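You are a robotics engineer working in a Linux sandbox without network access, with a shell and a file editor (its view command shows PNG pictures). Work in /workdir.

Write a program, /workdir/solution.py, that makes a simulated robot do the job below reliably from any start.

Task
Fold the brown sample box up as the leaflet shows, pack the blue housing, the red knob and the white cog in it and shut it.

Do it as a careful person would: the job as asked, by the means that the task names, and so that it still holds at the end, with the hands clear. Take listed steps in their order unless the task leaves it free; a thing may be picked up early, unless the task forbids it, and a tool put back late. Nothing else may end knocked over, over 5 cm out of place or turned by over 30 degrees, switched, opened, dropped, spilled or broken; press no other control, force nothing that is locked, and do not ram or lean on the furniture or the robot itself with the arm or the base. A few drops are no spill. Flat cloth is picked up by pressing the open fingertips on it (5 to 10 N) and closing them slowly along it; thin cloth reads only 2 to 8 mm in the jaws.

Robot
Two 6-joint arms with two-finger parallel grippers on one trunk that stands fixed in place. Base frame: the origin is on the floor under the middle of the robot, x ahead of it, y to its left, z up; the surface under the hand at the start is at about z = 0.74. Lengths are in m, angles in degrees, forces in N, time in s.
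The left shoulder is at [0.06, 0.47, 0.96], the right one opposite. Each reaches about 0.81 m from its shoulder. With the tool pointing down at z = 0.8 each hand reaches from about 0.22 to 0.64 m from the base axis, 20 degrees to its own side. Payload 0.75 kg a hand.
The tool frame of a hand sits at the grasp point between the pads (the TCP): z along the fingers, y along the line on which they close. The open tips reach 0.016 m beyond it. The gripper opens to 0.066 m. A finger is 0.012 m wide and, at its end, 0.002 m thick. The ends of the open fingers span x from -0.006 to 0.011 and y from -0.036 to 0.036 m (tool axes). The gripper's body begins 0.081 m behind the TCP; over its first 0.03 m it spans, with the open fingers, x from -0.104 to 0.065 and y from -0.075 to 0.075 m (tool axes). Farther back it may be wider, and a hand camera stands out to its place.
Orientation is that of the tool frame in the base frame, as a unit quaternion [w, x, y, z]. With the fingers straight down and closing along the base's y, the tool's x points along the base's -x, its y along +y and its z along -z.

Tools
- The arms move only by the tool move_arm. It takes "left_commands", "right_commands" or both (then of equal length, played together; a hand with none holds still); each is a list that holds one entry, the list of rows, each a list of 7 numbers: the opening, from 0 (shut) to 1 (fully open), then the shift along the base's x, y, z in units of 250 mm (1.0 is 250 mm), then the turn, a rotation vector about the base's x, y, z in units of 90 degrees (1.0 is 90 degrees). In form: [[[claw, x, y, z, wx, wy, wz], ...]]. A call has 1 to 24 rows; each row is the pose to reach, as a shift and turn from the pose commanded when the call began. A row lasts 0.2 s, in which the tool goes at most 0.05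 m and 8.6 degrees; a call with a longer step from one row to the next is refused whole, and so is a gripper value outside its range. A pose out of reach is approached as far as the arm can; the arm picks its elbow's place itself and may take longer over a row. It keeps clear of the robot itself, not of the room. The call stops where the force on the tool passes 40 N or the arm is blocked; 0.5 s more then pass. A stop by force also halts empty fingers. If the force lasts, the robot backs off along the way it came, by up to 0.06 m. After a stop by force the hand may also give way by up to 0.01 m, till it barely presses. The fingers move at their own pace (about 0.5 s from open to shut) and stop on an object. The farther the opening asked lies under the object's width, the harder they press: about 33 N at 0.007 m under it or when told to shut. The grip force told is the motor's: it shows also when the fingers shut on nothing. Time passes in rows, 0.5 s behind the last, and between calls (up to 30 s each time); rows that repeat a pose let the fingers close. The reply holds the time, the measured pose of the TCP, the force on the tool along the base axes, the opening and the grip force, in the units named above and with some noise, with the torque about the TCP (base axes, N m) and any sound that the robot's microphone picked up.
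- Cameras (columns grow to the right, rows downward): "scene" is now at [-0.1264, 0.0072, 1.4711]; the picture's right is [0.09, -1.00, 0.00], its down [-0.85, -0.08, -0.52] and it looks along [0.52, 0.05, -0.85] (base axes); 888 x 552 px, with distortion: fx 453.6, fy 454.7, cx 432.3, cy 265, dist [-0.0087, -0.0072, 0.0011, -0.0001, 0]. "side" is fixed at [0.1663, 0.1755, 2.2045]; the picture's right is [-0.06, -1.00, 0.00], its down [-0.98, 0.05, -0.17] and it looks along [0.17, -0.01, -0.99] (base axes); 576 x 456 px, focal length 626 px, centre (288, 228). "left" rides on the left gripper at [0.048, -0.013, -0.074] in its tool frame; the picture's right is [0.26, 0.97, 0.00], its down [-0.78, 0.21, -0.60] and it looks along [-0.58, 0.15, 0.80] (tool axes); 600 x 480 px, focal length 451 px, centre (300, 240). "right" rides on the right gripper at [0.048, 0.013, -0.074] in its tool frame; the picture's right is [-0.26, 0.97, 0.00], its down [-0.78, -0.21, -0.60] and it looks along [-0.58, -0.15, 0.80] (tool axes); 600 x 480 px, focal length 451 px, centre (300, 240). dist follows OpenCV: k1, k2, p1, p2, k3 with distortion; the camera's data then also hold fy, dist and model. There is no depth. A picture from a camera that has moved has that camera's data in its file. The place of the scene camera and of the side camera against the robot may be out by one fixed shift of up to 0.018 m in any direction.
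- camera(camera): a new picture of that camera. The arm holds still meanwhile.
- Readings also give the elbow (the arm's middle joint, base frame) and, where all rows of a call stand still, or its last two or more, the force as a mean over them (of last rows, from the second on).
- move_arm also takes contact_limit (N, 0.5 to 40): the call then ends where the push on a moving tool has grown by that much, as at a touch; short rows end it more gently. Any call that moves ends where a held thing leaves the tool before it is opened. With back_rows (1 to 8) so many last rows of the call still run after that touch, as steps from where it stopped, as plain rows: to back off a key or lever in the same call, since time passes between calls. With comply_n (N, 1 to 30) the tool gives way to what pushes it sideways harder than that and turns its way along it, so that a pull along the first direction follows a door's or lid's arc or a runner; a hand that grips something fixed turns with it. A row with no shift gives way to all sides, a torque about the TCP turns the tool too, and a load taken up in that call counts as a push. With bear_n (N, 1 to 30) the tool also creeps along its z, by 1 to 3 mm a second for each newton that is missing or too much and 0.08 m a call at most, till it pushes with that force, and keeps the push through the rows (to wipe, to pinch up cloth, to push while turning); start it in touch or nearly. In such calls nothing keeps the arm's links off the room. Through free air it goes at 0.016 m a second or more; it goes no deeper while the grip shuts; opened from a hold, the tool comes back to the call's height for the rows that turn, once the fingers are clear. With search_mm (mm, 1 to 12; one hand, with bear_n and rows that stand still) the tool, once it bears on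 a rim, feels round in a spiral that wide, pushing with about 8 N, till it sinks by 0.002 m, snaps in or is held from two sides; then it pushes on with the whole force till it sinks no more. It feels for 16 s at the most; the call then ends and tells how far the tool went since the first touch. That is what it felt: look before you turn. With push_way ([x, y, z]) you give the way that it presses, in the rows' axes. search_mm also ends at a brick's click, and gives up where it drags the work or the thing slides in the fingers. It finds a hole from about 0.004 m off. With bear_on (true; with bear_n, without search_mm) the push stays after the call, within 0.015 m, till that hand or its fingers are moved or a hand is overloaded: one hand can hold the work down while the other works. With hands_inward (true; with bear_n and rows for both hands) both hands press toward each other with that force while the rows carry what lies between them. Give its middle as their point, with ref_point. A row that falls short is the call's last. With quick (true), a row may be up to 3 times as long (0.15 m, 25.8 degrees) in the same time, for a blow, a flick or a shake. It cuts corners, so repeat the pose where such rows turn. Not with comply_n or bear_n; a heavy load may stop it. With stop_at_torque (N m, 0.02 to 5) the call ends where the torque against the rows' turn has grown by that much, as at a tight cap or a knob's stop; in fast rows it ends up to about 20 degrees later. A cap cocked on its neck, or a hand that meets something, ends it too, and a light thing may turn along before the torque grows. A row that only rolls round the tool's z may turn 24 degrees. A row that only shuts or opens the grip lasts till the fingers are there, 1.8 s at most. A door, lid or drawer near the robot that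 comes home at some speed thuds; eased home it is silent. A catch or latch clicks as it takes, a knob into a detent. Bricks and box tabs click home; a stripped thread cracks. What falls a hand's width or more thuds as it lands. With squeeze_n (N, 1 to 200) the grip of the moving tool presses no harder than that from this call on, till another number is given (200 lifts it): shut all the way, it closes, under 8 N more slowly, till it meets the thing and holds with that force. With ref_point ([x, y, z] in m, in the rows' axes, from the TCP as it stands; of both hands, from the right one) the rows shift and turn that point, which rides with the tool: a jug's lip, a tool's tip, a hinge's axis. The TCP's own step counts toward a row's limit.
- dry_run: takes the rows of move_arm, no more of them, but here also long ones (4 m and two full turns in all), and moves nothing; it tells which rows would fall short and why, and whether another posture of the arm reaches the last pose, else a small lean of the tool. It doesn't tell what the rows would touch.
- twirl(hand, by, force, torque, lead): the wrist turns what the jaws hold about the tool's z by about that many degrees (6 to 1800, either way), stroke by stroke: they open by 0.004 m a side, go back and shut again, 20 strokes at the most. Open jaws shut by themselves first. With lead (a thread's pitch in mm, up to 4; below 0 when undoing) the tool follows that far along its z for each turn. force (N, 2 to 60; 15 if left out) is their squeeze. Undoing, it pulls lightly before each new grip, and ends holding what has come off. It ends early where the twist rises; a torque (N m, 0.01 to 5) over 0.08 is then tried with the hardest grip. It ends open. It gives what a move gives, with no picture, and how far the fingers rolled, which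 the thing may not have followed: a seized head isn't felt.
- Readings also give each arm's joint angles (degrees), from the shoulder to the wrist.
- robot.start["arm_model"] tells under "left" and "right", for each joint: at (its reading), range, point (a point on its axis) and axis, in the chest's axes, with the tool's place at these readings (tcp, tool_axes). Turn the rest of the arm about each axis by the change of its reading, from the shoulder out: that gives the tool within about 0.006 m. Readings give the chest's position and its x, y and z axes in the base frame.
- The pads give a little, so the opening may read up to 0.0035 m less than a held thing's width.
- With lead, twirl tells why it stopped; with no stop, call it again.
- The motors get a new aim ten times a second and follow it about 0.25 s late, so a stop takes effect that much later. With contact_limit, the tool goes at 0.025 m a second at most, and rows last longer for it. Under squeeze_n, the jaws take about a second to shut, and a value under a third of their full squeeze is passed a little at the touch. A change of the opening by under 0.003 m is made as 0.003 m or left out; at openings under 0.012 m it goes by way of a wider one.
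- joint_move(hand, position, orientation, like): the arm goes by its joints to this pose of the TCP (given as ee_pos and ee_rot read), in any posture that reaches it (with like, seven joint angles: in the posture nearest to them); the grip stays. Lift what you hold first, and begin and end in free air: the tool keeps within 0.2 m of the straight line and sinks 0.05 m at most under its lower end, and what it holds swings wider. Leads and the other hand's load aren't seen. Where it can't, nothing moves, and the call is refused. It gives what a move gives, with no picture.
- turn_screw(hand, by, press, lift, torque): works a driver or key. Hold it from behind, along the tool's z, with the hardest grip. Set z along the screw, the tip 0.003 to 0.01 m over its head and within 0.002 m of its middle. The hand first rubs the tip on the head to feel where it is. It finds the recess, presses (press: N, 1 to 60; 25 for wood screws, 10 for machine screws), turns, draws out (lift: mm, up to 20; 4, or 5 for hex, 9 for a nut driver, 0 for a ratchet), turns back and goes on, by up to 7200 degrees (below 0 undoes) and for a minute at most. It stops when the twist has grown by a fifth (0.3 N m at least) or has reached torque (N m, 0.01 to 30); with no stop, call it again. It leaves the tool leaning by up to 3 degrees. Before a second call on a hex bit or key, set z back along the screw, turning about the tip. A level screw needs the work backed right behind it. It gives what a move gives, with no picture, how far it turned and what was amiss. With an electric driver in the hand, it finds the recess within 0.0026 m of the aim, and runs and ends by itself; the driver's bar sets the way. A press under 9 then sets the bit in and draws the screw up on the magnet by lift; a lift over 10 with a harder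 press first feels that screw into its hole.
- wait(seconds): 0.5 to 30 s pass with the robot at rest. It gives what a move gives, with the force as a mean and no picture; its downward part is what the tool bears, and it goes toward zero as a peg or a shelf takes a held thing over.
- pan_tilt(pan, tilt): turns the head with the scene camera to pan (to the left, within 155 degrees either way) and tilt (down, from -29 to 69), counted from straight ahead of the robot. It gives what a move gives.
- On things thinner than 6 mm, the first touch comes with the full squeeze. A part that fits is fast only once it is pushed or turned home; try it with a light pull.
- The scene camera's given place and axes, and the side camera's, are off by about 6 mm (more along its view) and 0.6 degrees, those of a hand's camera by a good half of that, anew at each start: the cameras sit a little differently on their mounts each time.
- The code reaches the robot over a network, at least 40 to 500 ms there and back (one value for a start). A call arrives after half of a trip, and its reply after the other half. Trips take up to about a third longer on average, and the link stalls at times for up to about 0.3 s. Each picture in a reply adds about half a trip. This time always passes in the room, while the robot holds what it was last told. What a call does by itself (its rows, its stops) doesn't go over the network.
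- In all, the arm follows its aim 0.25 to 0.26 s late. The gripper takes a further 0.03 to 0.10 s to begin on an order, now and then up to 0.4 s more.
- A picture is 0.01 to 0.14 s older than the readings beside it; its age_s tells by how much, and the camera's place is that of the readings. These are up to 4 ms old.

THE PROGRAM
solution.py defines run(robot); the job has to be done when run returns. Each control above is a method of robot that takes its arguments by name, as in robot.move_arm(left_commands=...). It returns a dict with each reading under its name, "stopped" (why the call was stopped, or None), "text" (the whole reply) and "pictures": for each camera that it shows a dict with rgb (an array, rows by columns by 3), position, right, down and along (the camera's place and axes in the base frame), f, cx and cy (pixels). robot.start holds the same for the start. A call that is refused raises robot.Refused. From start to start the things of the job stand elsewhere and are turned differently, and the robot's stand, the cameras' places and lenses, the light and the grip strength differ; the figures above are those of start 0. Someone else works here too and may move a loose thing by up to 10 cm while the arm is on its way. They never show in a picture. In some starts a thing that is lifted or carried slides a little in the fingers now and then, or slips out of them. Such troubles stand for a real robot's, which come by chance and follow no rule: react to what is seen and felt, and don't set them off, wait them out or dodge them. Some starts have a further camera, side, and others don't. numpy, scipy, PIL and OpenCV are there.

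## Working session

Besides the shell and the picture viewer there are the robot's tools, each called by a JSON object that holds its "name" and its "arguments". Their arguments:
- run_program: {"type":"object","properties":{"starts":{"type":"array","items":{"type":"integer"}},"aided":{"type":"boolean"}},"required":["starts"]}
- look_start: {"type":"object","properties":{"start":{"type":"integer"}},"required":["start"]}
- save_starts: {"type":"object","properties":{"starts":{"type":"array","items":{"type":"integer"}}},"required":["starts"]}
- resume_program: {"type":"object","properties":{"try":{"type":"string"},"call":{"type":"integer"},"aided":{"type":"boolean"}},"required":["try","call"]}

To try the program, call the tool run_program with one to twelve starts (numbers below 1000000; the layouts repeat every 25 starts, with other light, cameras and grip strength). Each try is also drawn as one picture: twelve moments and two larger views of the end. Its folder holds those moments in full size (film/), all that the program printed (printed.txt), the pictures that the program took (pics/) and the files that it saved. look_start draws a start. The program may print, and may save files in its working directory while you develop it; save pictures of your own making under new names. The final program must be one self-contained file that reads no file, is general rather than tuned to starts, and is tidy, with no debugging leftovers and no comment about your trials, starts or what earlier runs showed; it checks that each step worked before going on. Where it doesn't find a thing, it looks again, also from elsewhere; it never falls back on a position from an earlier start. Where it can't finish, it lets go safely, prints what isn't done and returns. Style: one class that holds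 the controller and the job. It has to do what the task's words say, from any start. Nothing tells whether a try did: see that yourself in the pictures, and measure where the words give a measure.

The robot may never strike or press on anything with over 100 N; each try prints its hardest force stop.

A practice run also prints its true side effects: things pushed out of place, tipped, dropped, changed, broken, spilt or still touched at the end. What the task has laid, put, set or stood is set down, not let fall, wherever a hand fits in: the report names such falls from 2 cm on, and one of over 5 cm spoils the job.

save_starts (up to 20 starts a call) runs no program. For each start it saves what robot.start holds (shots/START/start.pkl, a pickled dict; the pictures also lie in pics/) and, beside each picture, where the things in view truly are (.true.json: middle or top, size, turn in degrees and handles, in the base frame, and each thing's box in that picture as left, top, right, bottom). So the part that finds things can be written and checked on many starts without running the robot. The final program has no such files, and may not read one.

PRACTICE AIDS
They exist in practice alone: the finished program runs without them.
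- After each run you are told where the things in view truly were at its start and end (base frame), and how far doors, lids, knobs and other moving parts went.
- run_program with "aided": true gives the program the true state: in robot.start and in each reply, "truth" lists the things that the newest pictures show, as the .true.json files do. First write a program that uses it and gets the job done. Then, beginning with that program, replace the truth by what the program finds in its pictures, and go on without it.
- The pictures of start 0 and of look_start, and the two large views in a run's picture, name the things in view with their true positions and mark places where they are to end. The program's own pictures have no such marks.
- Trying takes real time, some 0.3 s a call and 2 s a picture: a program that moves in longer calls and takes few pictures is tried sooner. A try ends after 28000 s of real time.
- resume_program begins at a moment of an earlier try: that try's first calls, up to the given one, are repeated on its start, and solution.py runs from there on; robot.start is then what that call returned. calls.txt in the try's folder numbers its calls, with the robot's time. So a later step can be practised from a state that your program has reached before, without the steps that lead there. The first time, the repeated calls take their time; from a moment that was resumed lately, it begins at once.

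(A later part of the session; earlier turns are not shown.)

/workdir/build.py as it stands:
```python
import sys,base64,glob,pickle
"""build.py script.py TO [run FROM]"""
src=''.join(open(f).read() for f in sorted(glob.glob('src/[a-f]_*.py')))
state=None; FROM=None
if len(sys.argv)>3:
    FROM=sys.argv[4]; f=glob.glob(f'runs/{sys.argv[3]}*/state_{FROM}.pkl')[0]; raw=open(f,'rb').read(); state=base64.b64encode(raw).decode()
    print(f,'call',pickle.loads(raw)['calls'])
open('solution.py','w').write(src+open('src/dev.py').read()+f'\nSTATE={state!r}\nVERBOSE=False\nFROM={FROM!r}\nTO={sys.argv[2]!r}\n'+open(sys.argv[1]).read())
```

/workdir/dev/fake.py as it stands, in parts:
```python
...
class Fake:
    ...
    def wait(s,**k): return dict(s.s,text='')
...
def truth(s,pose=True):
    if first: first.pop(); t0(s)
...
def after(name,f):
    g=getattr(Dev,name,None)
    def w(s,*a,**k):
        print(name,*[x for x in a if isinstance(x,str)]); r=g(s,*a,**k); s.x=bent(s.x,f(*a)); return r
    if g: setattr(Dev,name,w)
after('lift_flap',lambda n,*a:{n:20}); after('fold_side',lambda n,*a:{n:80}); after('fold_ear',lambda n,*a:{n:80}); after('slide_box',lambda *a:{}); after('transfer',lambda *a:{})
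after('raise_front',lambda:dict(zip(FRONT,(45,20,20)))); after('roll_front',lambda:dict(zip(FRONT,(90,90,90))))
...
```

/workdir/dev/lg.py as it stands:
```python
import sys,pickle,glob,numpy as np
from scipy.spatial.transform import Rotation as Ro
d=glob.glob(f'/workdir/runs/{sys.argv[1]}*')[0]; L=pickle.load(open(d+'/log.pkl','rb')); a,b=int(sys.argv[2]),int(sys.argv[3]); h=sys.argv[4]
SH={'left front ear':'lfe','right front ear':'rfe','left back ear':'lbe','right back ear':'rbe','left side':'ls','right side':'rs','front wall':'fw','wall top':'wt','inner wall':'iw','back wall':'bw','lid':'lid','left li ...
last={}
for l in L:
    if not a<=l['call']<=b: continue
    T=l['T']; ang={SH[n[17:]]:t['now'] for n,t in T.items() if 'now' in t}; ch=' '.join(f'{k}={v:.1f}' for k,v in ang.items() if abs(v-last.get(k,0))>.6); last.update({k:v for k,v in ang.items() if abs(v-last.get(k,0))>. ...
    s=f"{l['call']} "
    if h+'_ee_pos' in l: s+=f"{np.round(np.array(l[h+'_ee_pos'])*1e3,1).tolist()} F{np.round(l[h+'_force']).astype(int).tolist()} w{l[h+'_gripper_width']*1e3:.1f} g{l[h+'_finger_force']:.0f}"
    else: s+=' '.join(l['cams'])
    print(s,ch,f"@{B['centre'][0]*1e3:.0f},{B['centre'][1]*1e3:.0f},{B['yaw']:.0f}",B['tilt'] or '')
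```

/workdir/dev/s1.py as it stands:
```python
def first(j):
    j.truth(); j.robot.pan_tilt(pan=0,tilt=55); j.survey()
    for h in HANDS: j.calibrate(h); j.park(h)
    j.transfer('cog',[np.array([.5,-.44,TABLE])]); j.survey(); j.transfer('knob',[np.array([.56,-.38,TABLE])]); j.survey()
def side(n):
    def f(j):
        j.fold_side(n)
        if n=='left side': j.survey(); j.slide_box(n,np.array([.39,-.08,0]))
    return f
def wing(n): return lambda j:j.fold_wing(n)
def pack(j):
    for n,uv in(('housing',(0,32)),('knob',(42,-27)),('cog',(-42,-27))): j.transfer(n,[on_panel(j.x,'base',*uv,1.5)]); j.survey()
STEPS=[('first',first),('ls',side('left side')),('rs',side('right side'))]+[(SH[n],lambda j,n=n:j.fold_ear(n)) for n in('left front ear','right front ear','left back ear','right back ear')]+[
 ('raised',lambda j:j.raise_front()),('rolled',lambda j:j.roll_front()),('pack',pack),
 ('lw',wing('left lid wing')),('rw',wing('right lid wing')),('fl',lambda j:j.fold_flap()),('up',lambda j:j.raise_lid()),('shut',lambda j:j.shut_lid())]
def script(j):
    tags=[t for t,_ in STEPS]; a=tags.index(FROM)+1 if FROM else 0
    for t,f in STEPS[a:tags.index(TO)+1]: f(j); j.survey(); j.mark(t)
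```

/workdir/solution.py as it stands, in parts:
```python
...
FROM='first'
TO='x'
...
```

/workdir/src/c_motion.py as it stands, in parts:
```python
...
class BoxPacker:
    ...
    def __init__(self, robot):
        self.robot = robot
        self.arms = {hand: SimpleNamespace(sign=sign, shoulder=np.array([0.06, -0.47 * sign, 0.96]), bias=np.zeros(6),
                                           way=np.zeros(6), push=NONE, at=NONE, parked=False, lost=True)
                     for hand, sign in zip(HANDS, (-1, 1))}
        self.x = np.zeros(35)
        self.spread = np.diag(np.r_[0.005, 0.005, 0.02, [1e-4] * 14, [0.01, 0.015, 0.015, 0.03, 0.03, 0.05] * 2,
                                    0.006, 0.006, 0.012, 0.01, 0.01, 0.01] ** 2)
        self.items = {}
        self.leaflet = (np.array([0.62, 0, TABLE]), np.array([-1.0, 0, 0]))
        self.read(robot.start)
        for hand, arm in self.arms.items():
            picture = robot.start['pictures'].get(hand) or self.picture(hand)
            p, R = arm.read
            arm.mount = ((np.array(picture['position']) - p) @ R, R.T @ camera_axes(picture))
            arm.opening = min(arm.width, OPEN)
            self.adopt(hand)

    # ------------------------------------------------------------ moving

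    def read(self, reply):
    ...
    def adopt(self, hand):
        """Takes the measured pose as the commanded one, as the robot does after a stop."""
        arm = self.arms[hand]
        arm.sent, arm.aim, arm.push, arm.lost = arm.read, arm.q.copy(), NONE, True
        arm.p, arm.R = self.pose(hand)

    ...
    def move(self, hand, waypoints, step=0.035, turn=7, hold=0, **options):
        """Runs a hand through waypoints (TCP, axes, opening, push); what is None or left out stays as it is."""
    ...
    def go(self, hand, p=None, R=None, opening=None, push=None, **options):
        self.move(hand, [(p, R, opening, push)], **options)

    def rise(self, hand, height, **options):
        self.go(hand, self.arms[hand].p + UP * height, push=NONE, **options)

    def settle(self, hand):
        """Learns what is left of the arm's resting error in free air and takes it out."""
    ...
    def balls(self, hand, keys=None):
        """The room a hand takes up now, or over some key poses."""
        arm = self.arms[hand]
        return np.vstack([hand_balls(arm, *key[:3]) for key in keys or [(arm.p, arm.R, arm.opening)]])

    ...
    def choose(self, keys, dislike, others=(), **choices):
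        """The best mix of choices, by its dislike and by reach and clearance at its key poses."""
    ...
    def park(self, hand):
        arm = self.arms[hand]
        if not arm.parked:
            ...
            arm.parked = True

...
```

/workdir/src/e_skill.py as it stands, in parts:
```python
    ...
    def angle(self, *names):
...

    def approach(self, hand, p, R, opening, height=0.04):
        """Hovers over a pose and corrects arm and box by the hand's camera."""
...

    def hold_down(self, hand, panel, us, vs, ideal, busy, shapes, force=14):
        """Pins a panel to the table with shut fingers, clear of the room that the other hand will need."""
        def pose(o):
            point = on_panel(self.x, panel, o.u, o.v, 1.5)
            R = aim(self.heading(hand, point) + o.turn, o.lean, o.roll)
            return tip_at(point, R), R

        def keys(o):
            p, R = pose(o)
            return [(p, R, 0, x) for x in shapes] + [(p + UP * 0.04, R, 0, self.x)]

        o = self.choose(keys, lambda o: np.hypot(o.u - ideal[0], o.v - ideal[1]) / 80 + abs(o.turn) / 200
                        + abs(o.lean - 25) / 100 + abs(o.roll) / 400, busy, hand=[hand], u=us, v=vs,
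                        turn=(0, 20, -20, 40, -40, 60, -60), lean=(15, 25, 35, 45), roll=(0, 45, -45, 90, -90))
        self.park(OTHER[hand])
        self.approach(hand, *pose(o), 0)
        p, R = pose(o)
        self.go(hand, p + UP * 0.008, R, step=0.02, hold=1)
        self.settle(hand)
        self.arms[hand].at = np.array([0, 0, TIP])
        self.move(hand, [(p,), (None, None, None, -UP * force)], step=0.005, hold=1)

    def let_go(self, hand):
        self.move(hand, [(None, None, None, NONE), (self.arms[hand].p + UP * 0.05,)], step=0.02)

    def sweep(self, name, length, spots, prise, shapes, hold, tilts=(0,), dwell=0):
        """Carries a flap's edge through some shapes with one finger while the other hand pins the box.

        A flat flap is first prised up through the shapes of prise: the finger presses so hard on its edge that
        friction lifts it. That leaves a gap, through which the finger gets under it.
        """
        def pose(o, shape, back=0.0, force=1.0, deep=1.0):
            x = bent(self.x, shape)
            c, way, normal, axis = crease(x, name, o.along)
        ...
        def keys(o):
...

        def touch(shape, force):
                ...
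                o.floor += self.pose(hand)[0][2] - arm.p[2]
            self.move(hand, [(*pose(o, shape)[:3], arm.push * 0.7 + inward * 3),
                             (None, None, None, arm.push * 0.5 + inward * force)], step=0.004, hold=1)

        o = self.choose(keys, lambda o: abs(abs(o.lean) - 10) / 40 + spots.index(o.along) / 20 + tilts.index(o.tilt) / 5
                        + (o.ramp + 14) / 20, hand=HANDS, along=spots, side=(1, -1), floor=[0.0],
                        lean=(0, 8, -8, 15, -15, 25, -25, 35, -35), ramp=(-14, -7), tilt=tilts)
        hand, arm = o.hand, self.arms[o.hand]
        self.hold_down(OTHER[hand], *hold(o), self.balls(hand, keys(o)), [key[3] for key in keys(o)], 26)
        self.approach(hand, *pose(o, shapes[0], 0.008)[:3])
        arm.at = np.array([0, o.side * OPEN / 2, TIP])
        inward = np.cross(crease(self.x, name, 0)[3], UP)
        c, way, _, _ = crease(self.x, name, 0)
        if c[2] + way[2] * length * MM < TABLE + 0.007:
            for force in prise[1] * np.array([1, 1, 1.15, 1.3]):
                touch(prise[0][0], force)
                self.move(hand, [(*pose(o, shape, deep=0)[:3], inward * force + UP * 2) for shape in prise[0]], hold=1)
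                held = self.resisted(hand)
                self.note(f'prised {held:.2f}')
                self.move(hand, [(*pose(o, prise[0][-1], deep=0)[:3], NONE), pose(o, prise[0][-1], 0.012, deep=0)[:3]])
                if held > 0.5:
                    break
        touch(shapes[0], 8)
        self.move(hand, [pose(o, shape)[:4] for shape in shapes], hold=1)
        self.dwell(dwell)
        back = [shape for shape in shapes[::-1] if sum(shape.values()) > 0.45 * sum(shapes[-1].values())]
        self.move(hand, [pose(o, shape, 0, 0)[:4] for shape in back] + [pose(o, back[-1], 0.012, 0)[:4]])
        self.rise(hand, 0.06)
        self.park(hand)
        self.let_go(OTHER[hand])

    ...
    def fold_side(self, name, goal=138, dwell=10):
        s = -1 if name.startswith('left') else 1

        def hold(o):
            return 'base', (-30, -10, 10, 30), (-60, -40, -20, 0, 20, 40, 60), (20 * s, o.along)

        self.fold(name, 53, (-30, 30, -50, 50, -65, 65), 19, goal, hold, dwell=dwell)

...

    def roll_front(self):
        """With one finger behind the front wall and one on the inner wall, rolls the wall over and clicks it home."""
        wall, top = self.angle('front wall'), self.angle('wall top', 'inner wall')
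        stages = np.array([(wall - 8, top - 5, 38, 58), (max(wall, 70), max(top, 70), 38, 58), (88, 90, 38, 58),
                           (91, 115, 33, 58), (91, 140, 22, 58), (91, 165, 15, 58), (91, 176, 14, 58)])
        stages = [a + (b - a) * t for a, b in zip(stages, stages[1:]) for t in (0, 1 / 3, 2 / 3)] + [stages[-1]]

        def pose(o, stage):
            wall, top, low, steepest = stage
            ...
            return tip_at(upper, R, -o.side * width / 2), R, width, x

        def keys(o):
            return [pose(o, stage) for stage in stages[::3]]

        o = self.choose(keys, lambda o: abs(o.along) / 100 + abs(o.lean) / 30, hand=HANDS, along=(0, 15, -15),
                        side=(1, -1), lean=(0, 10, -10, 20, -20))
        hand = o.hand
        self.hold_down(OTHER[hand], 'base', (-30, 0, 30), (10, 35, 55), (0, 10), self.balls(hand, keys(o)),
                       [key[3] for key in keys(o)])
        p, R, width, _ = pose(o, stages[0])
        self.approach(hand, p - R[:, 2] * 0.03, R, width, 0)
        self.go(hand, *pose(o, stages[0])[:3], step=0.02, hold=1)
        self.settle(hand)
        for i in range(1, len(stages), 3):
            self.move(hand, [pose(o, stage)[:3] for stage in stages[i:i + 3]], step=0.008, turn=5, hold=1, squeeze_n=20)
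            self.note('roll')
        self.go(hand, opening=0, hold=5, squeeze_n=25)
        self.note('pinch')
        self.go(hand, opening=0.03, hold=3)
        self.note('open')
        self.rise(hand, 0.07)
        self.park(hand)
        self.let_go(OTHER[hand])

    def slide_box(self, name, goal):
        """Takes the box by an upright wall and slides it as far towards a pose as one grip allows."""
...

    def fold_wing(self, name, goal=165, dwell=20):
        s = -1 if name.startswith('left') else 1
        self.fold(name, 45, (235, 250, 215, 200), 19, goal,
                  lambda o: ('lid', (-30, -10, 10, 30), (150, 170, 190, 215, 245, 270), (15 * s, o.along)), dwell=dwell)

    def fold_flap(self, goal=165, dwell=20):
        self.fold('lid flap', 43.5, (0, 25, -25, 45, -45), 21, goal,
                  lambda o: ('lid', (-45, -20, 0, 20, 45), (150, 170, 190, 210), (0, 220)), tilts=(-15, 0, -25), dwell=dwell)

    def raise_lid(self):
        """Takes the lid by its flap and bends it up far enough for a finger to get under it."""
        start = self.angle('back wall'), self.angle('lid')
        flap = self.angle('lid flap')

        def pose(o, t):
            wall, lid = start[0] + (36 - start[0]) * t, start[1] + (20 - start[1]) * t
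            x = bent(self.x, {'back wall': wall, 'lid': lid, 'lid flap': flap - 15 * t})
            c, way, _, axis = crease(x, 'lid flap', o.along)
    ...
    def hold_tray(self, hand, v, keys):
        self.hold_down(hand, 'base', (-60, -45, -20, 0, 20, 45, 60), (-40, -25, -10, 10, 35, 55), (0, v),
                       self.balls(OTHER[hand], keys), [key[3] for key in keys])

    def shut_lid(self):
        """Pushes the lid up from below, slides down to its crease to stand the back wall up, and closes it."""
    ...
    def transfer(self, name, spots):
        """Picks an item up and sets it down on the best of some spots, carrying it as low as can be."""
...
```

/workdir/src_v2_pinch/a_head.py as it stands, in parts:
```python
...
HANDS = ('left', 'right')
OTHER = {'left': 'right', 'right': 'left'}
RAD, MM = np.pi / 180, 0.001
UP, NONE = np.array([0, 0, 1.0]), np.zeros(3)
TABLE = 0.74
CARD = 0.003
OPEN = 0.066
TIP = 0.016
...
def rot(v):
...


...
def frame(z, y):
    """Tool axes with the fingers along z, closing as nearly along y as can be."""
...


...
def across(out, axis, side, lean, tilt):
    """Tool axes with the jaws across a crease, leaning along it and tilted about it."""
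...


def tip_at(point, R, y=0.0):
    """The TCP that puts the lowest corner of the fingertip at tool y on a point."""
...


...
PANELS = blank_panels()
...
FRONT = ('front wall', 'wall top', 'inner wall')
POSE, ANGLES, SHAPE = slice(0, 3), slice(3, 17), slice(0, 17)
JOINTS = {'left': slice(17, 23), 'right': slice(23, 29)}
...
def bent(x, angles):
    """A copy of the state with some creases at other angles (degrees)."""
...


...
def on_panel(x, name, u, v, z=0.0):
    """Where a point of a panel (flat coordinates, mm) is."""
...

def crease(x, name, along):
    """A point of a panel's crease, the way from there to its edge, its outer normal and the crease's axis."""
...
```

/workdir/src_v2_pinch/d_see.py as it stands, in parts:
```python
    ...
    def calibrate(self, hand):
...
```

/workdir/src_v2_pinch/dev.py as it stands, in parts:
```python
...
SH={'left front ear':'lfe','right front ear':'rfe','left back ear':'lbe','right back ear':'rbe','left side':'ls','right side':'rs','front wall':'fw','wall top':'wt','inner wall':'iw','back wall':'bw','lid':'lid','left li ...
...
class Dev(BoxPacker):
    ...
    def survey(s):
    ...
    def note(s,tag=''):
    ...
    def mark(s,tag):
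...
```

{"name": "resume_program", "arguments": {"try": "027_start4", "call": 43, "aided": true}}

```text
start 4: the program ran to its end; ended at 327 s after 79 calls; force stops 0; side effects: sample box is still touched; picture: runs/037_start4/film.png
truly, at the start (base frame, m): brown sample box middle [0.435, -0.02, 0.741], turned -2.0 degrees; blue housing middle [0.62, 0.39, 0.75], turned 100.0 degrees; brown sample box inside top [0.435, -0.019, 0.743], turned -2.0 degrees; red knob middle [0.516, -0.27, 0.75], turned -91.0 degrees; white cog middle [0.295, -0.218, 0.75], turned -129.0 degrees; brown sample box left back ear middle [0.321, 0.091, 0.741], turned to 0.0 degrees (shut 90.0, open 0.0); brown sample box left lid wing middle [0.335, 0.198, 0.741], turned to 0.0 degrees (shut 90.0, open 0.0); brown sample box back wall middle [0.438, 0.088, 0.741], turned to -0.0 degrees (shut 90.0, open 0.0); brown sample box left side middle [0.317, -0.016, 0.741], turned to 0.0 degrees (shut 90.0, open 0.0); brown sample box lid middle [0.442, 0.191, 0.741], turned to 0.0 degrees (shut 90.0, open 0.0); brown sample box left front ear middle [0.313, -0.124, 0.741], turned to -0.0 degrees (shut 90.0, open 0.0); brown sample box front wall middle [0.431, -0.129, 0.741], turned to -0.0 degrees (shut 90.0, open 0.0); brown sample box wall top middle [0.43, -0.158, 0.741], turned to -0.0 degrees (shut 90.0, open 0.0); brown sample box inner wall middle [0.429, -0.188, 0.741], turned to -0.0 degrees (shut 90.0, open 0.0); brown sample box lid flap middle [0.446, 0.289, 0.741], turned to 0.0 degrees (shut 90.0, open 0.0); brown sample box right back ear middle [0.556, 0.083, 0.741], turned to 0.0 degrees (shut 90.0, open 0.0)
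truly, at the end (base frame, m): brown sample box middle [0.434, 0.02, 0.747], turned -3.0 degrees; blue housing middle [0.62, 0.39, 0.75], turned 100.0 degrees; brown sample box inside top [0.435, 0.021, 0.749], turned -3.0 degrees; red knob middle [0.562, -0.378, 0.75], turned -60.0 degrees; white cog middle [0.499, -0.439, 0.75], turned -128.0 degrees; brown sample box back wall middle [0.44, 0.128, 0.751], turned to -3.2 degrees (shut 90.0, open 0.0); brown sample box right back ear middle [0.558, 0.121, 0.753], turned to 0.0 degrees (shut 90.0, open 0.0); brown sample box right side middle [0.552, 0.014, 0.748], turned to 0.1 degrees (shut 90.0, open 0.0); brown sample box left back ear middle [0.322, 0.133, 0.752], turned to 0.1 degrees (shut 90.0, open 0.0); brown sample box lid middle [0.446, 0.231, 0.748], turned to -1.8 degrees (shut 90.0, open 0.0); brown sample box left side middle [0.316, 0.026, 0.747], turned to 0.1 degrees (shut 90.0, open 0.0); brown sample box front wall middle [0.429, -0.088, 0.742], turned to 1.8 degrees (shut 90.0, open 0.0); brown sample box right lid wing middle [0.553, 0.228, 0.748], turned to 0.0 degrees (shut 90.0, open 0.0); brown sample box right front ear middle [0.547, -0.094, 0.743], turned to 1.3 degrees (shut 90.0, open 0.0); brown sample box wall top middle [0.427, -0.118, 0.742], turned to 1.3 degrees (shut 90.0, open 0.0); brown sample box left lid wing middle [0.339, 0.24, 0.747], turned to 0.1 degrees (shut 90.0, open 0.0)
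truly, parts that move: brown sample box left back ear turns from 90 (shut) to 0 (open) degrees: 0 at the start, 0 to 0.1 on the way, 0.1 at the end; brown sample box left lid wing turns from 90 (shut) to 0 (open) degrees: 0 at the start, 0 to 0.1 on the way, 0.1 at the end; brown sample box back wall turns from 90 (shut) to 0 (open) degrees: -0 at the start, -3.7 to 0.5 on the way, -3.2 at the end; brown sample box left side turns from 90 (shut) to 0 (open) degrees: 0 at the start, 0 to 0.1 on the way, 0.1 at the end; brown sample box lid turns from 90 (shut) to 0 (open) degrees: 0 at the start, -1.9 to 0 on the way, -1.8 at the end; brown sample box left front ear turns from 90 (shut) to 0 (open) degrees: -0 at the start, -0 to -0 on the way, -0 at the end; brown sample box front wall turns from 90 (shut) to 0 (open) degrees: -0 at the start, -0 to 2.5 on the way, 1.8 at the end; brown sample box wall top turns from 90 (shut) to 0 (open) degrees: -0 at the start, -0 to 2.1 on the way, 1.3 at the end
45 -90 16 0 [-12.5  10.1  24.9] [0.435, -0.021, 0.742] 0
45 -45 20 0 [ 2.5 -2.4 23.3] [0.435, -0.021, 0.742] 0
45 -90 20 0 [-14.6  12.1  30.9] [0.435, -0.021, 0.742] 0
35 -90 26 0 [-0.2  0.3 23.3] [0.435, -0.021, 0.742] 0
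35 -45 26 0 [-4.6  3.4 26.7] [0.435, -0.021, 0.742] 0
45 -45 26 0 [-8.5  5.  31.1] [0.435, -0.021, 0.742] 0
45 -90 23 0 [-6.5  5.6 25.4] [0.436, -0.021, 0.742] 0
45 -90 26 0.008 [ 1.1  1.4 29. ] [0.434, -0.019, 0.76] 7
  opened [0.432, -0.015, 0.757] 6
  wide [0.432, 0.001, 0.745] 2
45 -90 26 0 [-2.9  2.7 29.6] [0.435, -0.004, 0.766] 8
  opened [0.435, 0.004, 0.758] 7
  wide [0.434, 0.02, 0.747] 3
```

```bash
cd /workdir && python3 - <<'EOF'
s=open('src/e_skill.py').read()
s=s.replace("""                        + abs(o.lean - 25) / 100 + abs(o.roll) / 400, busy, hand=[hand], u=us, v=vs,
                        turn=(0, 20, -20, 40, -40, 60, -60), lean=(15, 25, 35, 45), roll=(0, 45, -45, 90, -90))""","""                        + abs(o.lean - 25) / 100 + abs(o.roll) / 400 + 9 * (o.lean * abs(o.roll) > 2400), busy,
                        hand=[hand], u=us, v=vs, turn=(0, 20, -20, 40, -40, 60, -60), lean=(15, 25, 35, 45),
                        roll=(0, 45, -45, 90, -90))""")
s=s.replace("[key[3] for key in keys(o)], 26)","[key[3] for key in keys(o)], 20)")
s=s.replace("""            for force in prise[1] * np.array([1, 1, 1.15, 1.3]):
                touch(prise[0][0], force)""","""            self.go(OTHER[hand], push=-UP * 20 - inward * 6)
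            for force in prise[1] * np.array([1, 1.15, 1.3, 1.3]):
                touch(prise[0][0], force)""")
s=s.replace("""                if held > 0.5:
                    break
""","""                if held > 0.4:
                    break
            self.go(OTHER[hand], push=-UP * 16)
""")
s=s.replace("(-30, 30, -50, 50, -65, 65), 19,","(-30, 30, -50, 50, -65, 65), 17,").replace("(235, 250, 215, 200), 19,","(235, 250, 215, 200), 17,").replace("45, -45), 21,","45, -45), 19,")
s=s.replace("inward * force + UP * 2)","inward * force + UP)")
open('src/e_skill.py','w').write(s)
EOF
python3 build.py dev/s1.py rbe 027 first
```

```text
runs/027_start4/state_first.pkl call 43
```

{"name": "resume_program", "arguments": {"try": "027_start4", "call": 43, "aided": true}}

```text
start 4: the program ran to its end; ended at 195 s after 58 calls; force stops 1, the hardest at 40 N; side effects: none; picture: runs/038_start4/film.png
truly, at the start (base frame, m): brown sample box middle [0.435, -0.02, 0.741], turned -2.0 degrees; blue housing middle [0.62, 0.39, 0.75], turned 100.0 degrees; brown sample box inside top [0.435, -0.019, 0.743], turned -2.0 degrees; red knob middle [0.516, -0.27, 0.75], turned -91.0 degrees; white cog middle [0.295, -0.218, 0.75], turned -129.0 degrees; brown sample box left back ear middle [0.321, 0.091, 0.741], turned to 0.0 degrees (shut 90.0, open 0.0); brown sample box left lid wing middle [0.335, 0.198, 0.741], turned to 0.0 degrees (shut 90.0, open 0.0); brown sample box back wall middle [0.438, 0.088, 0.741], turned to -0.0 degrees (shut 90.0, open 0.0); brown sample box left side middle [0.317, -0.016, 0.741], turned to 0.0 degrees (shut 90.0, open 0.0); brown sample box lid middle [0.442, 0.191, 0.741], turned to 0.0 degrees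 (shut 90.0, open 0.0); brown sample box left front ear middle [0.313, -0.124, 0.741], turned to -0.0 degrees (shut 90.0, open 0.0); brown sample box front wall middle [0.431, -0.129, 0.741], turned to -0.0 degrees (shut 90.0, open 0.0); brown sample box wall top middle [0.43, -0.158, 0.741], turned to -0.0 degrees (shut 90.0, open 0.0); brown sample box inner wall middle [0.429, -0.188, 0.741], turned to -0.0 degrees (shut 90.0, open 0.0); brown sample box lid flap middle [0.446, 0.289, 0.741], turned to 0.0 degrees (shut 90.0, open 0.0); brown sample box right back ear middle [0.556, 0.083, 0.741], turned to 0.0 degrees (shut 90.0, open 0.0)
truly, at the end (base frame, m): brown sample box middle [0.395, -0.078, 0.742], turned 1.0 degrees; blue housing middle [0.62, 0.39, 0.75], turned 100.0 degrees; brown sample box inside top [0.395, -0.076, 0.743], turned 1.0 degrees; red knob middle [0.562, -0.378, 0.75], turned -60.0 degrees; white cog middle [0.499, -0.439, 0.75], turned -128.0 degrees; brown sample box right front ear middle [0.514, -0.184, 0.742], turned to 0.0 degrees (shut 90.0, open 0.0); brown sample box right side middle [0.513, -0.077, 0.742], turned to 0.0 degrees (shut 90.0, open 0.0); brown sample box left side middle [0.298, -0.079, 0.768], turned to 78.6 degrees (shut 90.0, open 0.0); brown sample box back wall middle [0.394, 0.03, 0.742], turned to 0.0 degrees (shut 90.0, open 0.0); brown sample box left back ear middle [0.297, 0.028, 0.767], turned to -0.0 degrees (shut 90.0, open 0.0); brown sample box front wall middle [0.396, -0.186, 0.742], turned to 0.1 degrees (shut 90.0, open 0.0); brown sample box wall top middle [0.397, -0.216, 0.742], turned to 0.0 degrees (shut 90.0, open 0.0); brown sample box left front ear middle [0.3, -0.187, 0.767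], turned to -0.0 degrees (shut 90.0, open 0.0); brown sample box inner wall middle [0.397, -0.246, 0.742], turned to -0.0 degrees (shut 90.0, open 0.0); brown sample box right back ear middle [0.512, 0.031, 0.742], turned to 0.0 degrees (shut 90.0, open 0.0); brown sample box lid middle [0.393, 0.133, 0.742], turned to -0.0 degrees (shut 90.0, open 0.0)
truly, parts that move: brown sample box left back ear turns from 90 (shut) to 0 (open) degrees: 0 at the start, 0 to 0 on the way, -0 at the end; brown sample box left lid wing turns from 90 (shut) to 0 (open) degrees: 0 at the start, 0 to 0 on the way, 0 at the end; brown sample box back wall turns from 90 (shut) to 0 (open) degrees: -0 at the start, -0 to -0 on the way, 0 at the end; brown sample box left side turns from 90 (shut) to 0 (open) degrees: 0 at the start, 0 to 133.8 on the way, 78.6 at the end; brown sample box lid turns from 90 (shut) to 0 (open) degrees: 0 at the start, 0 to 0 on the way, -0 at the end; brown sample box left front ear turns from 90 (shut) to 0 (open) degrees: -0 at the start, -0 to -0 on the way, -0 at the end; brown sample box front wall turns from 90 (shut) to 0 (open) degrees: -0 at the start, -0 to 0.1 on the way, 0.1 at the end; brown sample box wall top turns from 90 (shut) to 0 (open) degrees: -0 at the start, -0 to -0 on the way, 0 at the end
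    left u=-30 v=60 turn=-60 lean=45 roll=-45 cost=2.06 3s
[59] prised 0.82 l:e1,-2,-0 F5,1,23 w0 r:e8,-2,7 F-16,-5,-1 w66 ls=37 @437,-20,-1
[67] peak l:e1,-1,-0 F1,0,19 w0 r:e0,1,-2 F-12,-9,5 w66 ls=134 @438,-20,-1
[87] == ls ls=79 @395,-78,1
RuntimeError('the right hand was stopped: stopped in row 5 (left hand): the force on the tool passed its limit at 40 N (the readings are from after the stop); the commanded pose is now the measured one') [('fold', 723), ('sweep', 698), ('touch', 683), ('move', 452)]
[101] fail l:e1,-2,3 F5,-8,-1 w0 r:e0,0,0 F-6,-3,1 w66 @395,-78,1
```

```bash
cd /workdir && python3 dev/lg.py 038 88 101 left; python3 dev/lg.py 038 97 101 right
```

```text
88 [363.6, -62.0, 799.5] F[-6, 11, 3] w0.0 g26 ls=78.6 @395,-78,1 
89 left  @395,-78,1 
90 [363.5, -63.2, 768.2] F[2, -3, 4] w0.0 g26  @395,-78,1 
91 [363.7, -60.8, 769.0] F[10, -16, -7] w0.0 g26  @395,-78,1 
92 [362.4, -62.7, 769.5] F[-7, 13, 4] w0.0 g26  @395,-78,1 
93 [362.0, -62.8, 762.1] F[-7, 11, 28] w0.0 g25  @395,-78,1 
94 [362.0, -62.8, 762.1] F[-6, 11, 28] w0.0 g26  @395,-78,1 
95 [362.0, -62.8, 762.1] F[-5, 11, 27] w0.0 g26  @395,-78,1 
96 [362.0, -62.9, 762.2] F[-5, 11, 27] w0.0 g26  @395,-78,1 
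97 right  @395,-78,1 
98 [362.5, -62.7, 761.9] F[-16, 20, 30] w0.0 g26  @395,-78,1 
99 [362.6, -62.8, 762.0] F[-14, 20, 30] w0.0 g26  @396,-78,1 
100 [362.8, -62.9, 762.0] F[-15, 18, 30] w0.0 g25  @396,-78,1 
101 [363.5, -64.1, 763.2] F[4, -8, -1] w0.0 g0  @395,-78,1 
97 right ls=78.6 @395,-78,1 
98 [518.8, -124.8, 803.6] F[17, 9, -6] w66.1 g0  @395,-78,1 
99 [517.9, -132.8, 767.2] F[2, 2, 5] w66.1 g0  @396,-78,1 
100 [516.9, -132.4, 757.8] F[-1, -1, 10] w65.5 g0  @396,-78,1 
101 [508.2, -133.9, 758.2] F[-6, -3, 0] w66.1 g0  @395,-78,1 
```

```bash
cd /workdir && python3 - <<'EOF'
s=open('src/e_skill.py').read()
s=s.replace("""        self.move(hand, [(p,), (None, None, None, -UP * force)], step=0.005, hold=1)

""","""        self.move(hand, [(p,), (None, None, None, -UP * force)], step=0.005, hold=1)
        self.arms[hand].way[:] = 0
        self.go(hand)

""")
open('src/e_skill.py','w').write(s)
s=open('src/c_motion.py').read()
s=s.replace("""                self.adopt(hand)
                arm.opening = arm.width
                raise""","""                for each in HANDS:
                    self.adopt(each)
                arm.opening = arm.width
                raise""")
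open('src/c_motion.py','w').write(s)
EOF
python3 build.py dev/s1.py rolled 038 ls
```

```text
runs/038_start4/state_ls.pkl call 87
```

{"name": "resume_program", "arguments": {"try": "038_start4", "call": 87, "aided": true}}

```text
start 4: the program ran to its end; ended at 529 s after 189 calls; force stops 1, the hardest at 43 N; side effects: sample box is still touched; picture: runs/039_start4/film.png
truly, at the start (base frame, m): brown sample box middle [0.435, -0.02, 0.741], turned -2.0 degrees; blue housing middle [0.62, 0.39, 0.75], turned 100.0 degrees; brown sample box inside top [0.435, -0.019, 0.743], turned -2.0 degrees; red knob middle [0.516, -0.27, 0.75], turned -91.0 degrees; white cog middle [0.295, -0.218, 0.75], turned -129.0 degrees; brown sample box left back ear middle [0.321, 0.091, 0.741], turned to 0.0 degrees (shut 90.0, open 0.0); brown sample box left lid wing middle [0.335, 0.198, 0.741], turned to 0.0 degrees (shut 90.0, open 0.0); brown sample box back wall middle [0.438, 0.088, 0.741], turned to -0.0 degrees (shut 90.0, open 0.0); brown sample box left side middle [0.317, -0.016, 0.741], turned to 0.0 degrees (shut 90.0, open 0.0); brown sample box lid middle [0.442, 0.191, 0.741], turned to 0.0 degrees (shut 90.0, open 0.0); brown sample box left front ear middle [0.313, -0.124, 0.741], turned to -0.0 degrees (shut 90.0, open 0.0); brown sample box front wall middle [0.431, -0.129, 0.741], turned to -0.0 degrees (shut 90.0, open 0.0); brown sample box wall top middle [0.43, -0.158, 0.741], turned to -0.0 degrees (shut 90.0, open 0.0); brown sample box inner wall middle [0.429, -0.188, 0.741], turned to -0.0 degrees (shut 90.0, open 0.0); brown sample box lid flap middle [0.446, 0.289, 0.741], turned to 0.0 degrees (shut 90.0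, open 0.0); brown sample box right back ear middle [0.556, 0.083, 0.741], turned to 0.0 degrees (shut 90.0, open 0.0)
truly, at the end (base frame, m): brown sample box middle [0.445, -0.082, 0.741], turned -1.0 degrees; blue housing middle [0.62, 0.39, 0.75], turned 100.0 degrees; brown sample box inside top [0.445, -0.08, 0.743], turned -1.0 degrees; red knob middle [0.562, -0.378, 0.75], turned -60.0 degrees; white cog middle [0.499, -0.439, 0.75], turned -128.0 degrees; brown sample box inner wall middle [0.441, -0.246, 0.756], turned to 29.8 degrees (shut 90.0, open 0.0); brown sample box back wall middle [0.447, 0.026, 0.741], turned to 0.0 degrees (shut 90.0, open 0.0); brown sample box left side middle [0.348, -0.08, 0.768], turned to 79.1 degrees (shut 90.0, open 0.0); brown sample box left back ear middle [0.354, 0.028, 0.768], turned to 5.3 degrees (shut 90.0, open 0.0); brown sample box wall top middle [0.442, -0.22, 0.742], turned to 1.0 degrees (shut 90.0, open 0.0); brown sample box right back ear middle [0.524, 0.005, 0.777], turned to 69.4 degrees (shut 90.0, open 0.0); brown sample box front wall middle [0.443, -0.19, 0.742], turned to 0.5 degrees (shut 90.0, open 0.0); brown sample box right side middle [0.547, -0.084, 0.766], turned to 66.7 degrees (shut 90.0, open 0.0); brown sample box right front ear middle [0.543, -0.192, 0.767], turned to 3.8 degrees (shut 90.0, open 0.0); brown sample box left front ear middle [0.352, -0.187, 0.769], turned to 11.7 degrees (shut 90.0, open 0.0); brown sample box lid middle [0.45, 0.129, 0.742], turned to -0.0 degrees (shut 90.0, open 0.0)
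truly, parts that move: brown sample box left back ear turns from 90 (shut) to 0 (open) degrees: 0 at the start, -1 to 10.5 on the way, 5.3 at the end; brown sample box left lid wing turns from 90 (shut) to 0 (open) degrees: 0 at the start, 0 to 0.1 on the way, 0.1 at the end; brown sample box back wall turns from 90 (shut) to 0 (open) degrees: -0 at the start, -0.3 to 1.1 on the way, 0 at the end; brown sample box left side turns from 90 (shut) to 0 (open) degrees: 0 at the start, 0 to 133.8 on the way, 79.1 at the end; brown sample box lid turns from 90 (shut) to 0 (open) degrees: 0 at the start, 0 to 0.3 on the way, -0 at the end; brown sample box left front ear turns from 90 (shut) to 0 (open) degrees: -0 at the start, -0 to 26.6 on the way, 11.7 at the end; brown sample box front wall turns from 90 (shut) to 0 (open) degrees: -0 at the start, -4.5 to 2.8 on the way, 0.5 at the end; brown sample box wall top turns from 90 (shut) to 0 (open) degrees: -0 at the start, -0 to 6.3 on the way, 1 at the end
[105] prised 0.93 l:e-1,0,2 F-7,4,19 w0 r:e-2,-1,2 F23,4,-5 w66 rs=30 @395,-78,1
[113] peak l:e-1,-0,2 F-3,5,17 w0 r:e2,-2,0 F13,6,-2 w66 rs=135 @395,-78,1
[120] == rs rs=80 @395,-78,1
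[136] peak l:e22,20,2 F4,4,16 w0 r:e-0,-6,-2 F-5,-9,8 w0 fw=-4 wt=3 ls=102 lfe=26 @419,-52,-2 t1
[143] == lfe fw=-0 wt=1 ls=79 lfe=13 @418,-53,-2
[158] peak l:e1,2,1 F-4,6,15 w0 r:e30,-34,3 F-11,-20,10 w0 rs=87 rfe=13 @419,-53,-1
[165] == rfe rs=80 rfe=3 @419,-53,-1
[181] peak l:e3,8,-2 F-13,21,9 w0 r:e17,-18,-0 F4,-5,11 w0 ls=101 lbe=10 @446,-80,-1
[188] == lbe ls=79 lbe=5 @445,-79,-1
    left turn=40 lean=35 roll=0 cost=2.25 0s
[205] peak l:e-9,10,-26 F-12,15,5 w0 r:e1,-1,0 F2,-0,9 w0 rs=75 rbe=122 @445,-81,-1
[212] == rbe rbe=70 @445,-81,-1
[231] prised -0.02 l:e-3,0,2 F-3,12,20 w0 r:e-10,27,7 F11,4,-5 w66 iw=21 rs=71 @445,-81,-1
[238] prised -0.06 l:e-3,0,2 F1,6,19 w0 r:e-17,32,9 F8,3,-6 w66 iw=25 rs=67 @445,-81,-1
[245] prised -0.04 l:e-3,0,2 F-0,6,19 w0 r:e-16,35,11 F11,5,-6 w66 iw=27 @445,-82,-1
[251] prised 0.02 l:e-3,-0,2 F-2,6,19 w0 r:e-16,33,9 F10,5,-6 w66 @445,-82,-1
[259] peak l:e-3,0,2 F3,-3,16 w0 r:e-5,-1,-10 F-8,-5,3 w66 iw=30 @445,-82,-1
[266] == raised @445,-82,-1
    right alon=0 side=-1 lean=10 cost=37.6 0s
RuntimeError('the right hand was stopped: stopped in row 15 (right hand): the force on the tool passed its limit at 43 N (the readings are from after the stop); the commanded pose is now the measured one') [('roll_front', 802), ('approach', 621), ('travel', 539), ('move', 453)]
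[276] fail l:e0,0,0 F4,-8,1 w0 r:e0,0,0 F3,-1,2 w59 @445,-82,-1
```

```bash
cd /workdir && python3 - <<'EOF'
s=open('src/e_skill.py').read()
a=s.index("    def sweep"); b=s.index("    def roll_front")
new='''    def at_edge(self, o, name, shape, tilt, back=0.0, deep=1.0):
        """The pose and the push with which one open finger bears on a flap's edge or, past upright, on its face."""
        x = bent(self.x, shape)
        c, way, normal, axis = crease(x, name, o.along)
        out = np.cross(UP, axis)
        slope = (np.arctan2(way[2], way @ out) / RAD + 90) % 360 - 90
        R, down = across(out, axis, o.side, o.lean, tilt), -rot(axis * tilt * RAD) @ UP
        edge = c + way * FLAPS[name].length * MM + normal * CARD / 2
        depth = np.interp(slope - tilt, [36, 58, 72, 90, 150], [0.006, 0.014, 0.02, 0.02, 0.014]) * deep
        if slope <= 90 + tilt:
            point = edge + down * min(depth, (edge[2] - TABLE) / -down[2])
            push = np.cross(axis, down) * -np.interp(slope - tilt, [35, 60, 90], [10, 6, 3])
        else:
            point, push = edge - way * depth, -normal * np.interp(slope, [90, 150], [3, 7])
        return tip_at(point + out * back + UP * o.floor, R, o.side * OPEN / 2), R, OPEN, push, x

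    def reach_edge(self, name, pose, shapes, force, **choices):
        """Pins the box with one hand and brings a finger of the other to a flap's edge."""
        flap = FLAPS[name]

        def keys(o):
            return [(p, R, w, x) for p, R, w, _, x in (pose(o, shape) for shape in shapes[::-3] + shapes[:1])]

        o = self.choose(keys, lambda o: abs(abs(o.lean) - 10) / 40 + flap.spots.index(o.along) / 20
                        + sum(values.index(getattr(o, key)) / 4 for key, values in choices.items()),
                        hand=HANDS, along=flap.spots, side=(1, -1), floor=[0.0],
                        lean=(0, 8, -8, 15, -15, 25, -25, 35, -35), **choices)
        hand, arm = o.hand, self.arms[o.hand]
        self.hold_down(OTHER[hand], *flap.hold, crease(self.x, name, o.along)[0], self.balls(hand, keys(o)),
                       [key[3] for key in keys(o)], force)
        self.approach(hand, *pose(o, shapes[0], 0.008)[:3])
        p, R = pose(o, shapes[0], 0.008)[:2]
        self.go(hand, p + UP * 0.007, R, step=0.02, hold=1)
        self.settle(hand)
        arm.at = np.array([0, o.side * OPEN / 2, TIP])
        self.go(hand, p, step=0.005)
        if p[2] - tip_at(NONE, R, o.side * OPEN / 2)[2] < TABLE + 0.002:
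            self.go(hand, push=-UP * 6, hold=1)
            o.floor = self.pose(hand)[0][2] - p[2]
        return o

    def prise(self, name, shapes, force):
        """Bends a flat flap off the table: a finger presses so hard on its edge that friction lifts it."""
        def pose(o, shape, back=0.0):
            return self.at_edge(o, name, shape, o.ramp, back, 0)

        o = self.reach_edge(name, pose, shapes, 20, ramp=(-12, -7))
        hand, inward = o.hand, np.cross(crease(self.x, name, 0)[3], UP)
        self.go(OTHER[hand], push=-UP * 20 - inward * force / 3)
        self.move(hand, [(*pose(o, shapes[0])[:3], inward * 3 - UP * 4), (None, None, None, inward * force - UP * 3)],
                  step=0.004, hold=1)
        self.move(hand, [(*pose(o, shape)[:3], inward * force + UP) for shape in shapes], hold=1)
        self.note('prised')
        self.move(hand, [(None, None, None, NONE), pose(o, shapes[-1], 0.012)[:3]])
        self.withdraw(hand)

    def sweep(self, name, shapes, dwell, strength=1.0, ramps=(-14, -7), tilts=(0,)):
        """Carries a raised flap's edge through some shapes with one finger."""
        def pose(o, shape, back=0.0, force=strength):
            tilt = np.interp(sum(shape.values()), [28, 70], [o.ramp, o.tilt])
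            p, R, width, push, x = self.at_edge(o, name, shape, tilt, back)
            return p, R, width, push * force, x

        o = self.reach_edge(name, pose, shapes, 17, ramp=ramps, tilt=tilts)
        self.go(o.hand, *pose(o, shapes[0], force=0)[:4], step=0.004)
        self.move(o.hand, [pose(o, shape)[:4] for shape in shapes], hold=1)
        self.dwell(dwell)
        back = [shape for shape in shapes[::-1] if sum(shape.values()) > 0.45 * sum(shapes[-1].values())]
        self.move(o.hand, [pose(o, shape, force=0)[:4] for shape in back] + [pose(o, back[-1], 0.012, 0)[:4]])
        self.withdraw(o.hand)

    def withdraw(self, hand):
        self.rise(hand, 0.06)
        self.park(hand)
        self.let_go(OTHER[hand])

    def dwell(self, seconds):
        """Keeps a fold pressed, so that its crease sets."""
        while seconds > 0:
            self.read(self.robot.wait(seconds=float(np.clip(seconds, 0.5, 30))))
            seconds -= 30

    def path(self, names, *stages):
        """Shapes that lead from the present angles of some creases through stages, in small steps."""
        stages, shapes = np.array([[self.angle(name) for name in names], *stages], float), []
        for a, b in zip(stages, stages[1:]):
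            shapes += list(np.linspace(a, b, int(np.abs(b - a).sum() / 7) + 2)[bool(shapes):])
        return [dict(zip(names, shape)) for shape in shapes]

    def fold_ear(self, name, goal=140, dwell=8):
        """Takes an ear by its faces and turns it about its crease."""
        side = PANELS[name][0]
        shapes = self.path([name], [goal])

        def pose(o, shape):
            x = bent(self.x, shape)
            c, way, normal, _ = crease(x, name, -106 if 'left' in name else 106)
            slant = np.tan(o.lean * RAD)
            R = frame(-crease(x, side, 0)[1] - way * slant, normal * o.side)
            return c + way * (0.036 - 0.019 * slant) - R[:, 2] * TIP, R, 0.004, x

        def keys(o):
            return [pose(o, shape) for shape in shapes[::-3] + shapes[:1]]

        o = self.choose(keys, lambda o: abs(o.lean) / 40, hand=HANDS, side=(1, -1), lean=(0, 10, -10, 20, -20, 30))
        hand, end = o.hand, np.sign(PANELS[name][2][1])
        self.hold_down(OTHER[hand], 'base', (-40, 0, 40), np.array([0, 30, 60, 108]) * -end,
                       on_panel(self.x, 'base', 0, 0), self.balls(hand, keys(o)), [key[3] for key in keys(o)], 15)
        self.approach(hand, *pose(o, shapes[0])[:2], 0.036, 0.06)
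        self.go(hand, *pose(o, shapes[0])[:2], step=0.02, hold=1)
        self.settle(hand)
        self.go(hand, opening=0, hold=5, squeeze_n=25)
        self.note('clamped')
        self.move(hand, [pose(o, shape)[:2] for shape in shapes[1:]], hold=1)
        self.dwell(dwell)
        self.move(hand, [pose(o, shape)[:2] for shape in shapes[::-1] if shape[name] > 75])
        self.go(hand, opening=0.024, hold=2)
        self.withdraw(hand)

    def raise_front(self):
        _, top, inner = [self.angle(name) for name in FRONT]
        shapes = self.path(FRONT, (15, top + 5, inner + 5), (88, top + 7, inner + 7), (91, 50, max(inner, 45)))
        self.sweep('inner wall', shapes, 10, 0.4, (-45, -35), (-45, -35, -25))

'''
s=s[:a]+new+s[b:]
a=s.index("    def fold_wing"); b=s.index("    def raise_lid"); s=s[:a]+s[b:]
s=s.replace("def hold_down(self, hand, panel, us, vs, ideal, busy, shapes, force=14):","def hold_down(self, hand, panel, us, vs, near, busy, shapes, force=14):")
s=s.replace("lambda o: np.hypot(o.u - ideal[0], o.v - ideal[1]) / 80 + abs(o.turn) / 200","lambda o: distance[o.u, o.v] * 8 + abs(o.turn) / 200")
s=s.replace("""        o = self.choose(keys, lambda o: distance""","""        distance = {uv: np.linalg.norm(on_panel(self.x, panel, *uv) - near) for uv in product(us, vs)}
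        o = self.choose(keys, lambda o: distance""")
s=s.replace("(10, 35, 55), (0, 10), self.balls","(10, 35, 55), on_panel(self.x, 'base', 0, 10), self.balls").replace("10, 35, 55), (0, v),","10, 35, 55), on_panel(self.x, 'base', 0, v),")
s=s.replace("""        self.rise(hand, 0.07)
        self.park(hand)
        self.let_go(OTHER[hand])""","        self.withdraw(hand)")
open('src/e_skill.py','w').write(s)
s=open('src/a_head.py').read()
s=s.replace("""POSE, ANGLES, SHAPE""","""SIDE = SimpleNamespace(length=53, spots=(-30, 30, -50, 50, -65, 65), hold=('base', (-30, -10, 10, 30), range(-60, 61, 20)))
WING = SimpleNamespace(length=45, spots=(235, 250, 215, 200), hold=('lid', (-30, -10, 10, 30), range(150, 271, 24)))
FLAPS = {'left side': SIDE, 'right side': SIDE, 'left lid wing': WING, 'right lid wing': WING,
         'inner wall': SimpleNamespace(length=49.4, spots=(0, 15, -15), hold=('base', (-30, 0, 30), (-20, 10, 35, 55))),
         'lid flap': SimpleNamespace(length=43.5, spots=(0, 25, -25, 45, -45),
                                     hold=('lid', (-45, -20, 0, 20, 45), (150, 170, 190, 210)))}
POSE, ANGLES, SHAPE""",1)
open('src/a_head.py','w').write(s)
open('dev/s1.py','w').write('''def first(j):
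    j.truth(); j.robot.pan_tilt(pan=0,tilt=55); j.survey()
    for h in HANDS: j.calibrate(h); j.park(h)
    j.transfer('cog',[np.array([.5,-.44,TABLE])]); j.survey(); j.transfer('knob',[np.array([.56,-.38,TABLE])]); j.survey()
def gap(j,n):
    c,way,_,_=crease(j.x,n,0); return c[2]+way[2]*FLAPS[n].length*MM-TABLE-.0015
def lift(j,n,F,names=None,to=None):
    for k in (1,1.15,1.3):
        if gap(j,n)>.004: return
        j.prise(n,j.path(names or [n],to or [29]),F*k); j.survey(); j.note('lift')
    if gap(j,n)<.004: raise RuntimeError('no lift')
def fold(j,n,F,goal,dwell,**k): lift(j,n,F); j.sweep(n,j.path([n],[goal]),dwell,**k)
def side(n):
    def f(j):
        fold(j,n,17,138,10); j.survey(); j.slide_box(n,np.array([.39,-.08,0]) if n=='left side' else np.array([.35,0,0]))
    return f
def front(j): lift(j,'inner wall',8,FRONT,[24,6,6]); j.raise_front()
def pack(j):
    for n,uv in(('housing',(0,32)),('knob',(42,-27)),('cog',(-42,-27))): j.transfer(n,[on_panel(j.x,'base',*uv,1.5)]); j.survey()
STEPS=[('first',first),('ls',side('left side')),('rs',side('right side')),('mid',lambda j:j.slide_box('left side',np.array([.35,0,0])))]+[(SH[n],lambda j,n=n:j.fold_ear(n)) for n in('left front ear','right front ear','left back ear','right back ear')]+[
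 ('raised',front),('rolled',lambda j:j.roll_front()),('pack',pack),
 ('lw',lambda j:fold(j,'left lid wing',17,165,20)),('rw',lambda j:fold(j,'right lid wing',17,165,20)),('fl',lambda j:fold(j,'lid flap',19,165,20,tilts=(-15,0,-25))),('up',lambda j:j.raise_lid()),('shut',lambda j:j.shut_lid())]
def script(j):
    tags=[t for t,_ in STEPS]; a=tags.index(FROM)+1 if FROM else 0
    for t,f in STEPS[a:tags.index(TO)+1]: f(j); j.survey(); j.mark(t)
'''.replace("j.survey(); j.slide_box(n,np.array([.39,-.08,0]) if n=='left side' else np.array([.35,0,0]))","j.survey(); n=='left side' and j.slide_box(n,np.array([.39,-.08,0]))"))
s=open('dev/fake.py').read()
s=s.replace("after('lift_flap',lambda n,*a:{n:20}); after('fold_side',lambda n,*a:{n:80});","after('prise',lambda n,*a:{n:12}); after('sweep',lambda n,sh,*a:{k:.6*(v-12)+4 for k,v in sh[-1].items()});")
open('dev/fake.py','w').write(s)
EOF
python3 build.py dev/s1.py rolled && python3 dev/fake.py 4 | cut -c1-130; python3 build.py dev/s1.py rolled 039 rs
```

```text
    left v=120 lean=0 cost=0.251 0s
    right v=-60 lean=0 cost=0.534 0s
transfer cog
    right spot=0 turn=0 spin=0 lean=0 cost=0.0479 0s
transfer knob
    right spot=0 turn=0 spin=30 lean=0 cost=0.148 0s
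== first 43.800000000000004
prise left side
    right alon=-30 side=1 floo=0 lean=-8 ramp=-12 cost=0.0672 0s
    left u=-10 v=20 turn=-40 lean=35 roll=-45 cost=1.24 1s
sweep left side
    right alon=-30 side=1 floo=0 lean=8 ramp=-14 tilt=0 cost=0.155 0s
    left u=-30 v=60 turn=-60 lean=45 roll=-45 cost=1.82 3s
slide_box left side
    right alon=0 side=1 lean=0 shar=1 cost=0.0665 0s
== ls 98.60000000000001
prise right side
    right alon=-65 side=-1 floo=0 lean=-25 ramp=-12 cost=0.787 0s
    left u=10 v=40 turn=0 lean=25 roll=0 cost=1.06 0s
sweep right side
    right alon=-65 side=-1 floo=0 lean=-15 ramp=-7 tilt=0 cost=0.751 1s
    left u=-10 v=40 turn=0 lean=25 roll=-45 cost=1.4 2s
== rs 144.20000000000002
slide_box left side
    right alon=0 side=1 lean=0 shar=1 cost=0.0637 0s
== mid 156.0
fold_ear left front ear
    right side=1 lean=-10 cost=2.98 0s
    left u=0 v=0 turn=-40 lean=35 roll=0 cost=0.402 0s
== lfe 185.60000000000002
fold_ear right front ear
    right side=-1 lean=-10 cost=5.33 0s
    left u=0 v=0 turn=20 lean=25 roll=45 cost=0.442 0s
== rfe 211.4
fold_ear left back ear
    left side=-1 lean=-10 cost=2.98 0s
    right u=0 v=-0 turn=40 lean=35 roll=0 cost=0.402 0s
== lbe 241.0
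fold_ear right back ear
    left side=1 lean=-10 cost=5.33 0s
    right u=0 v=-0 turn=-40 lean=25 roll=45 cost=0.468 0s
== rbe 266.8
prise inner wall
    right alon=0 side=-1 floo=0 lean=8 ramp=-12 cost=0.0822 0s
    left u=30 v=-20 turn=20 lean=25 roll=0 cost=1.14 0s
raise_front
sweep inner wall
    right alon=0 side=-1 floo=0 lean=8 ramp=-45 tilt=-45 cost=0.329 0s
    left u=0 v=35 turn=-40 lean=25 roll=-45 cost=1.81 1s
== raised 309.8
roll_front
    right alon=0 side=-1 lean=0 cost=2.5 0s
    left u=0 v=35 turn=-40 lean=25 roll=-45 cost=0.655 0s
== rolled 334.8
runs/039_start4/state_rs.pkl call 120
```

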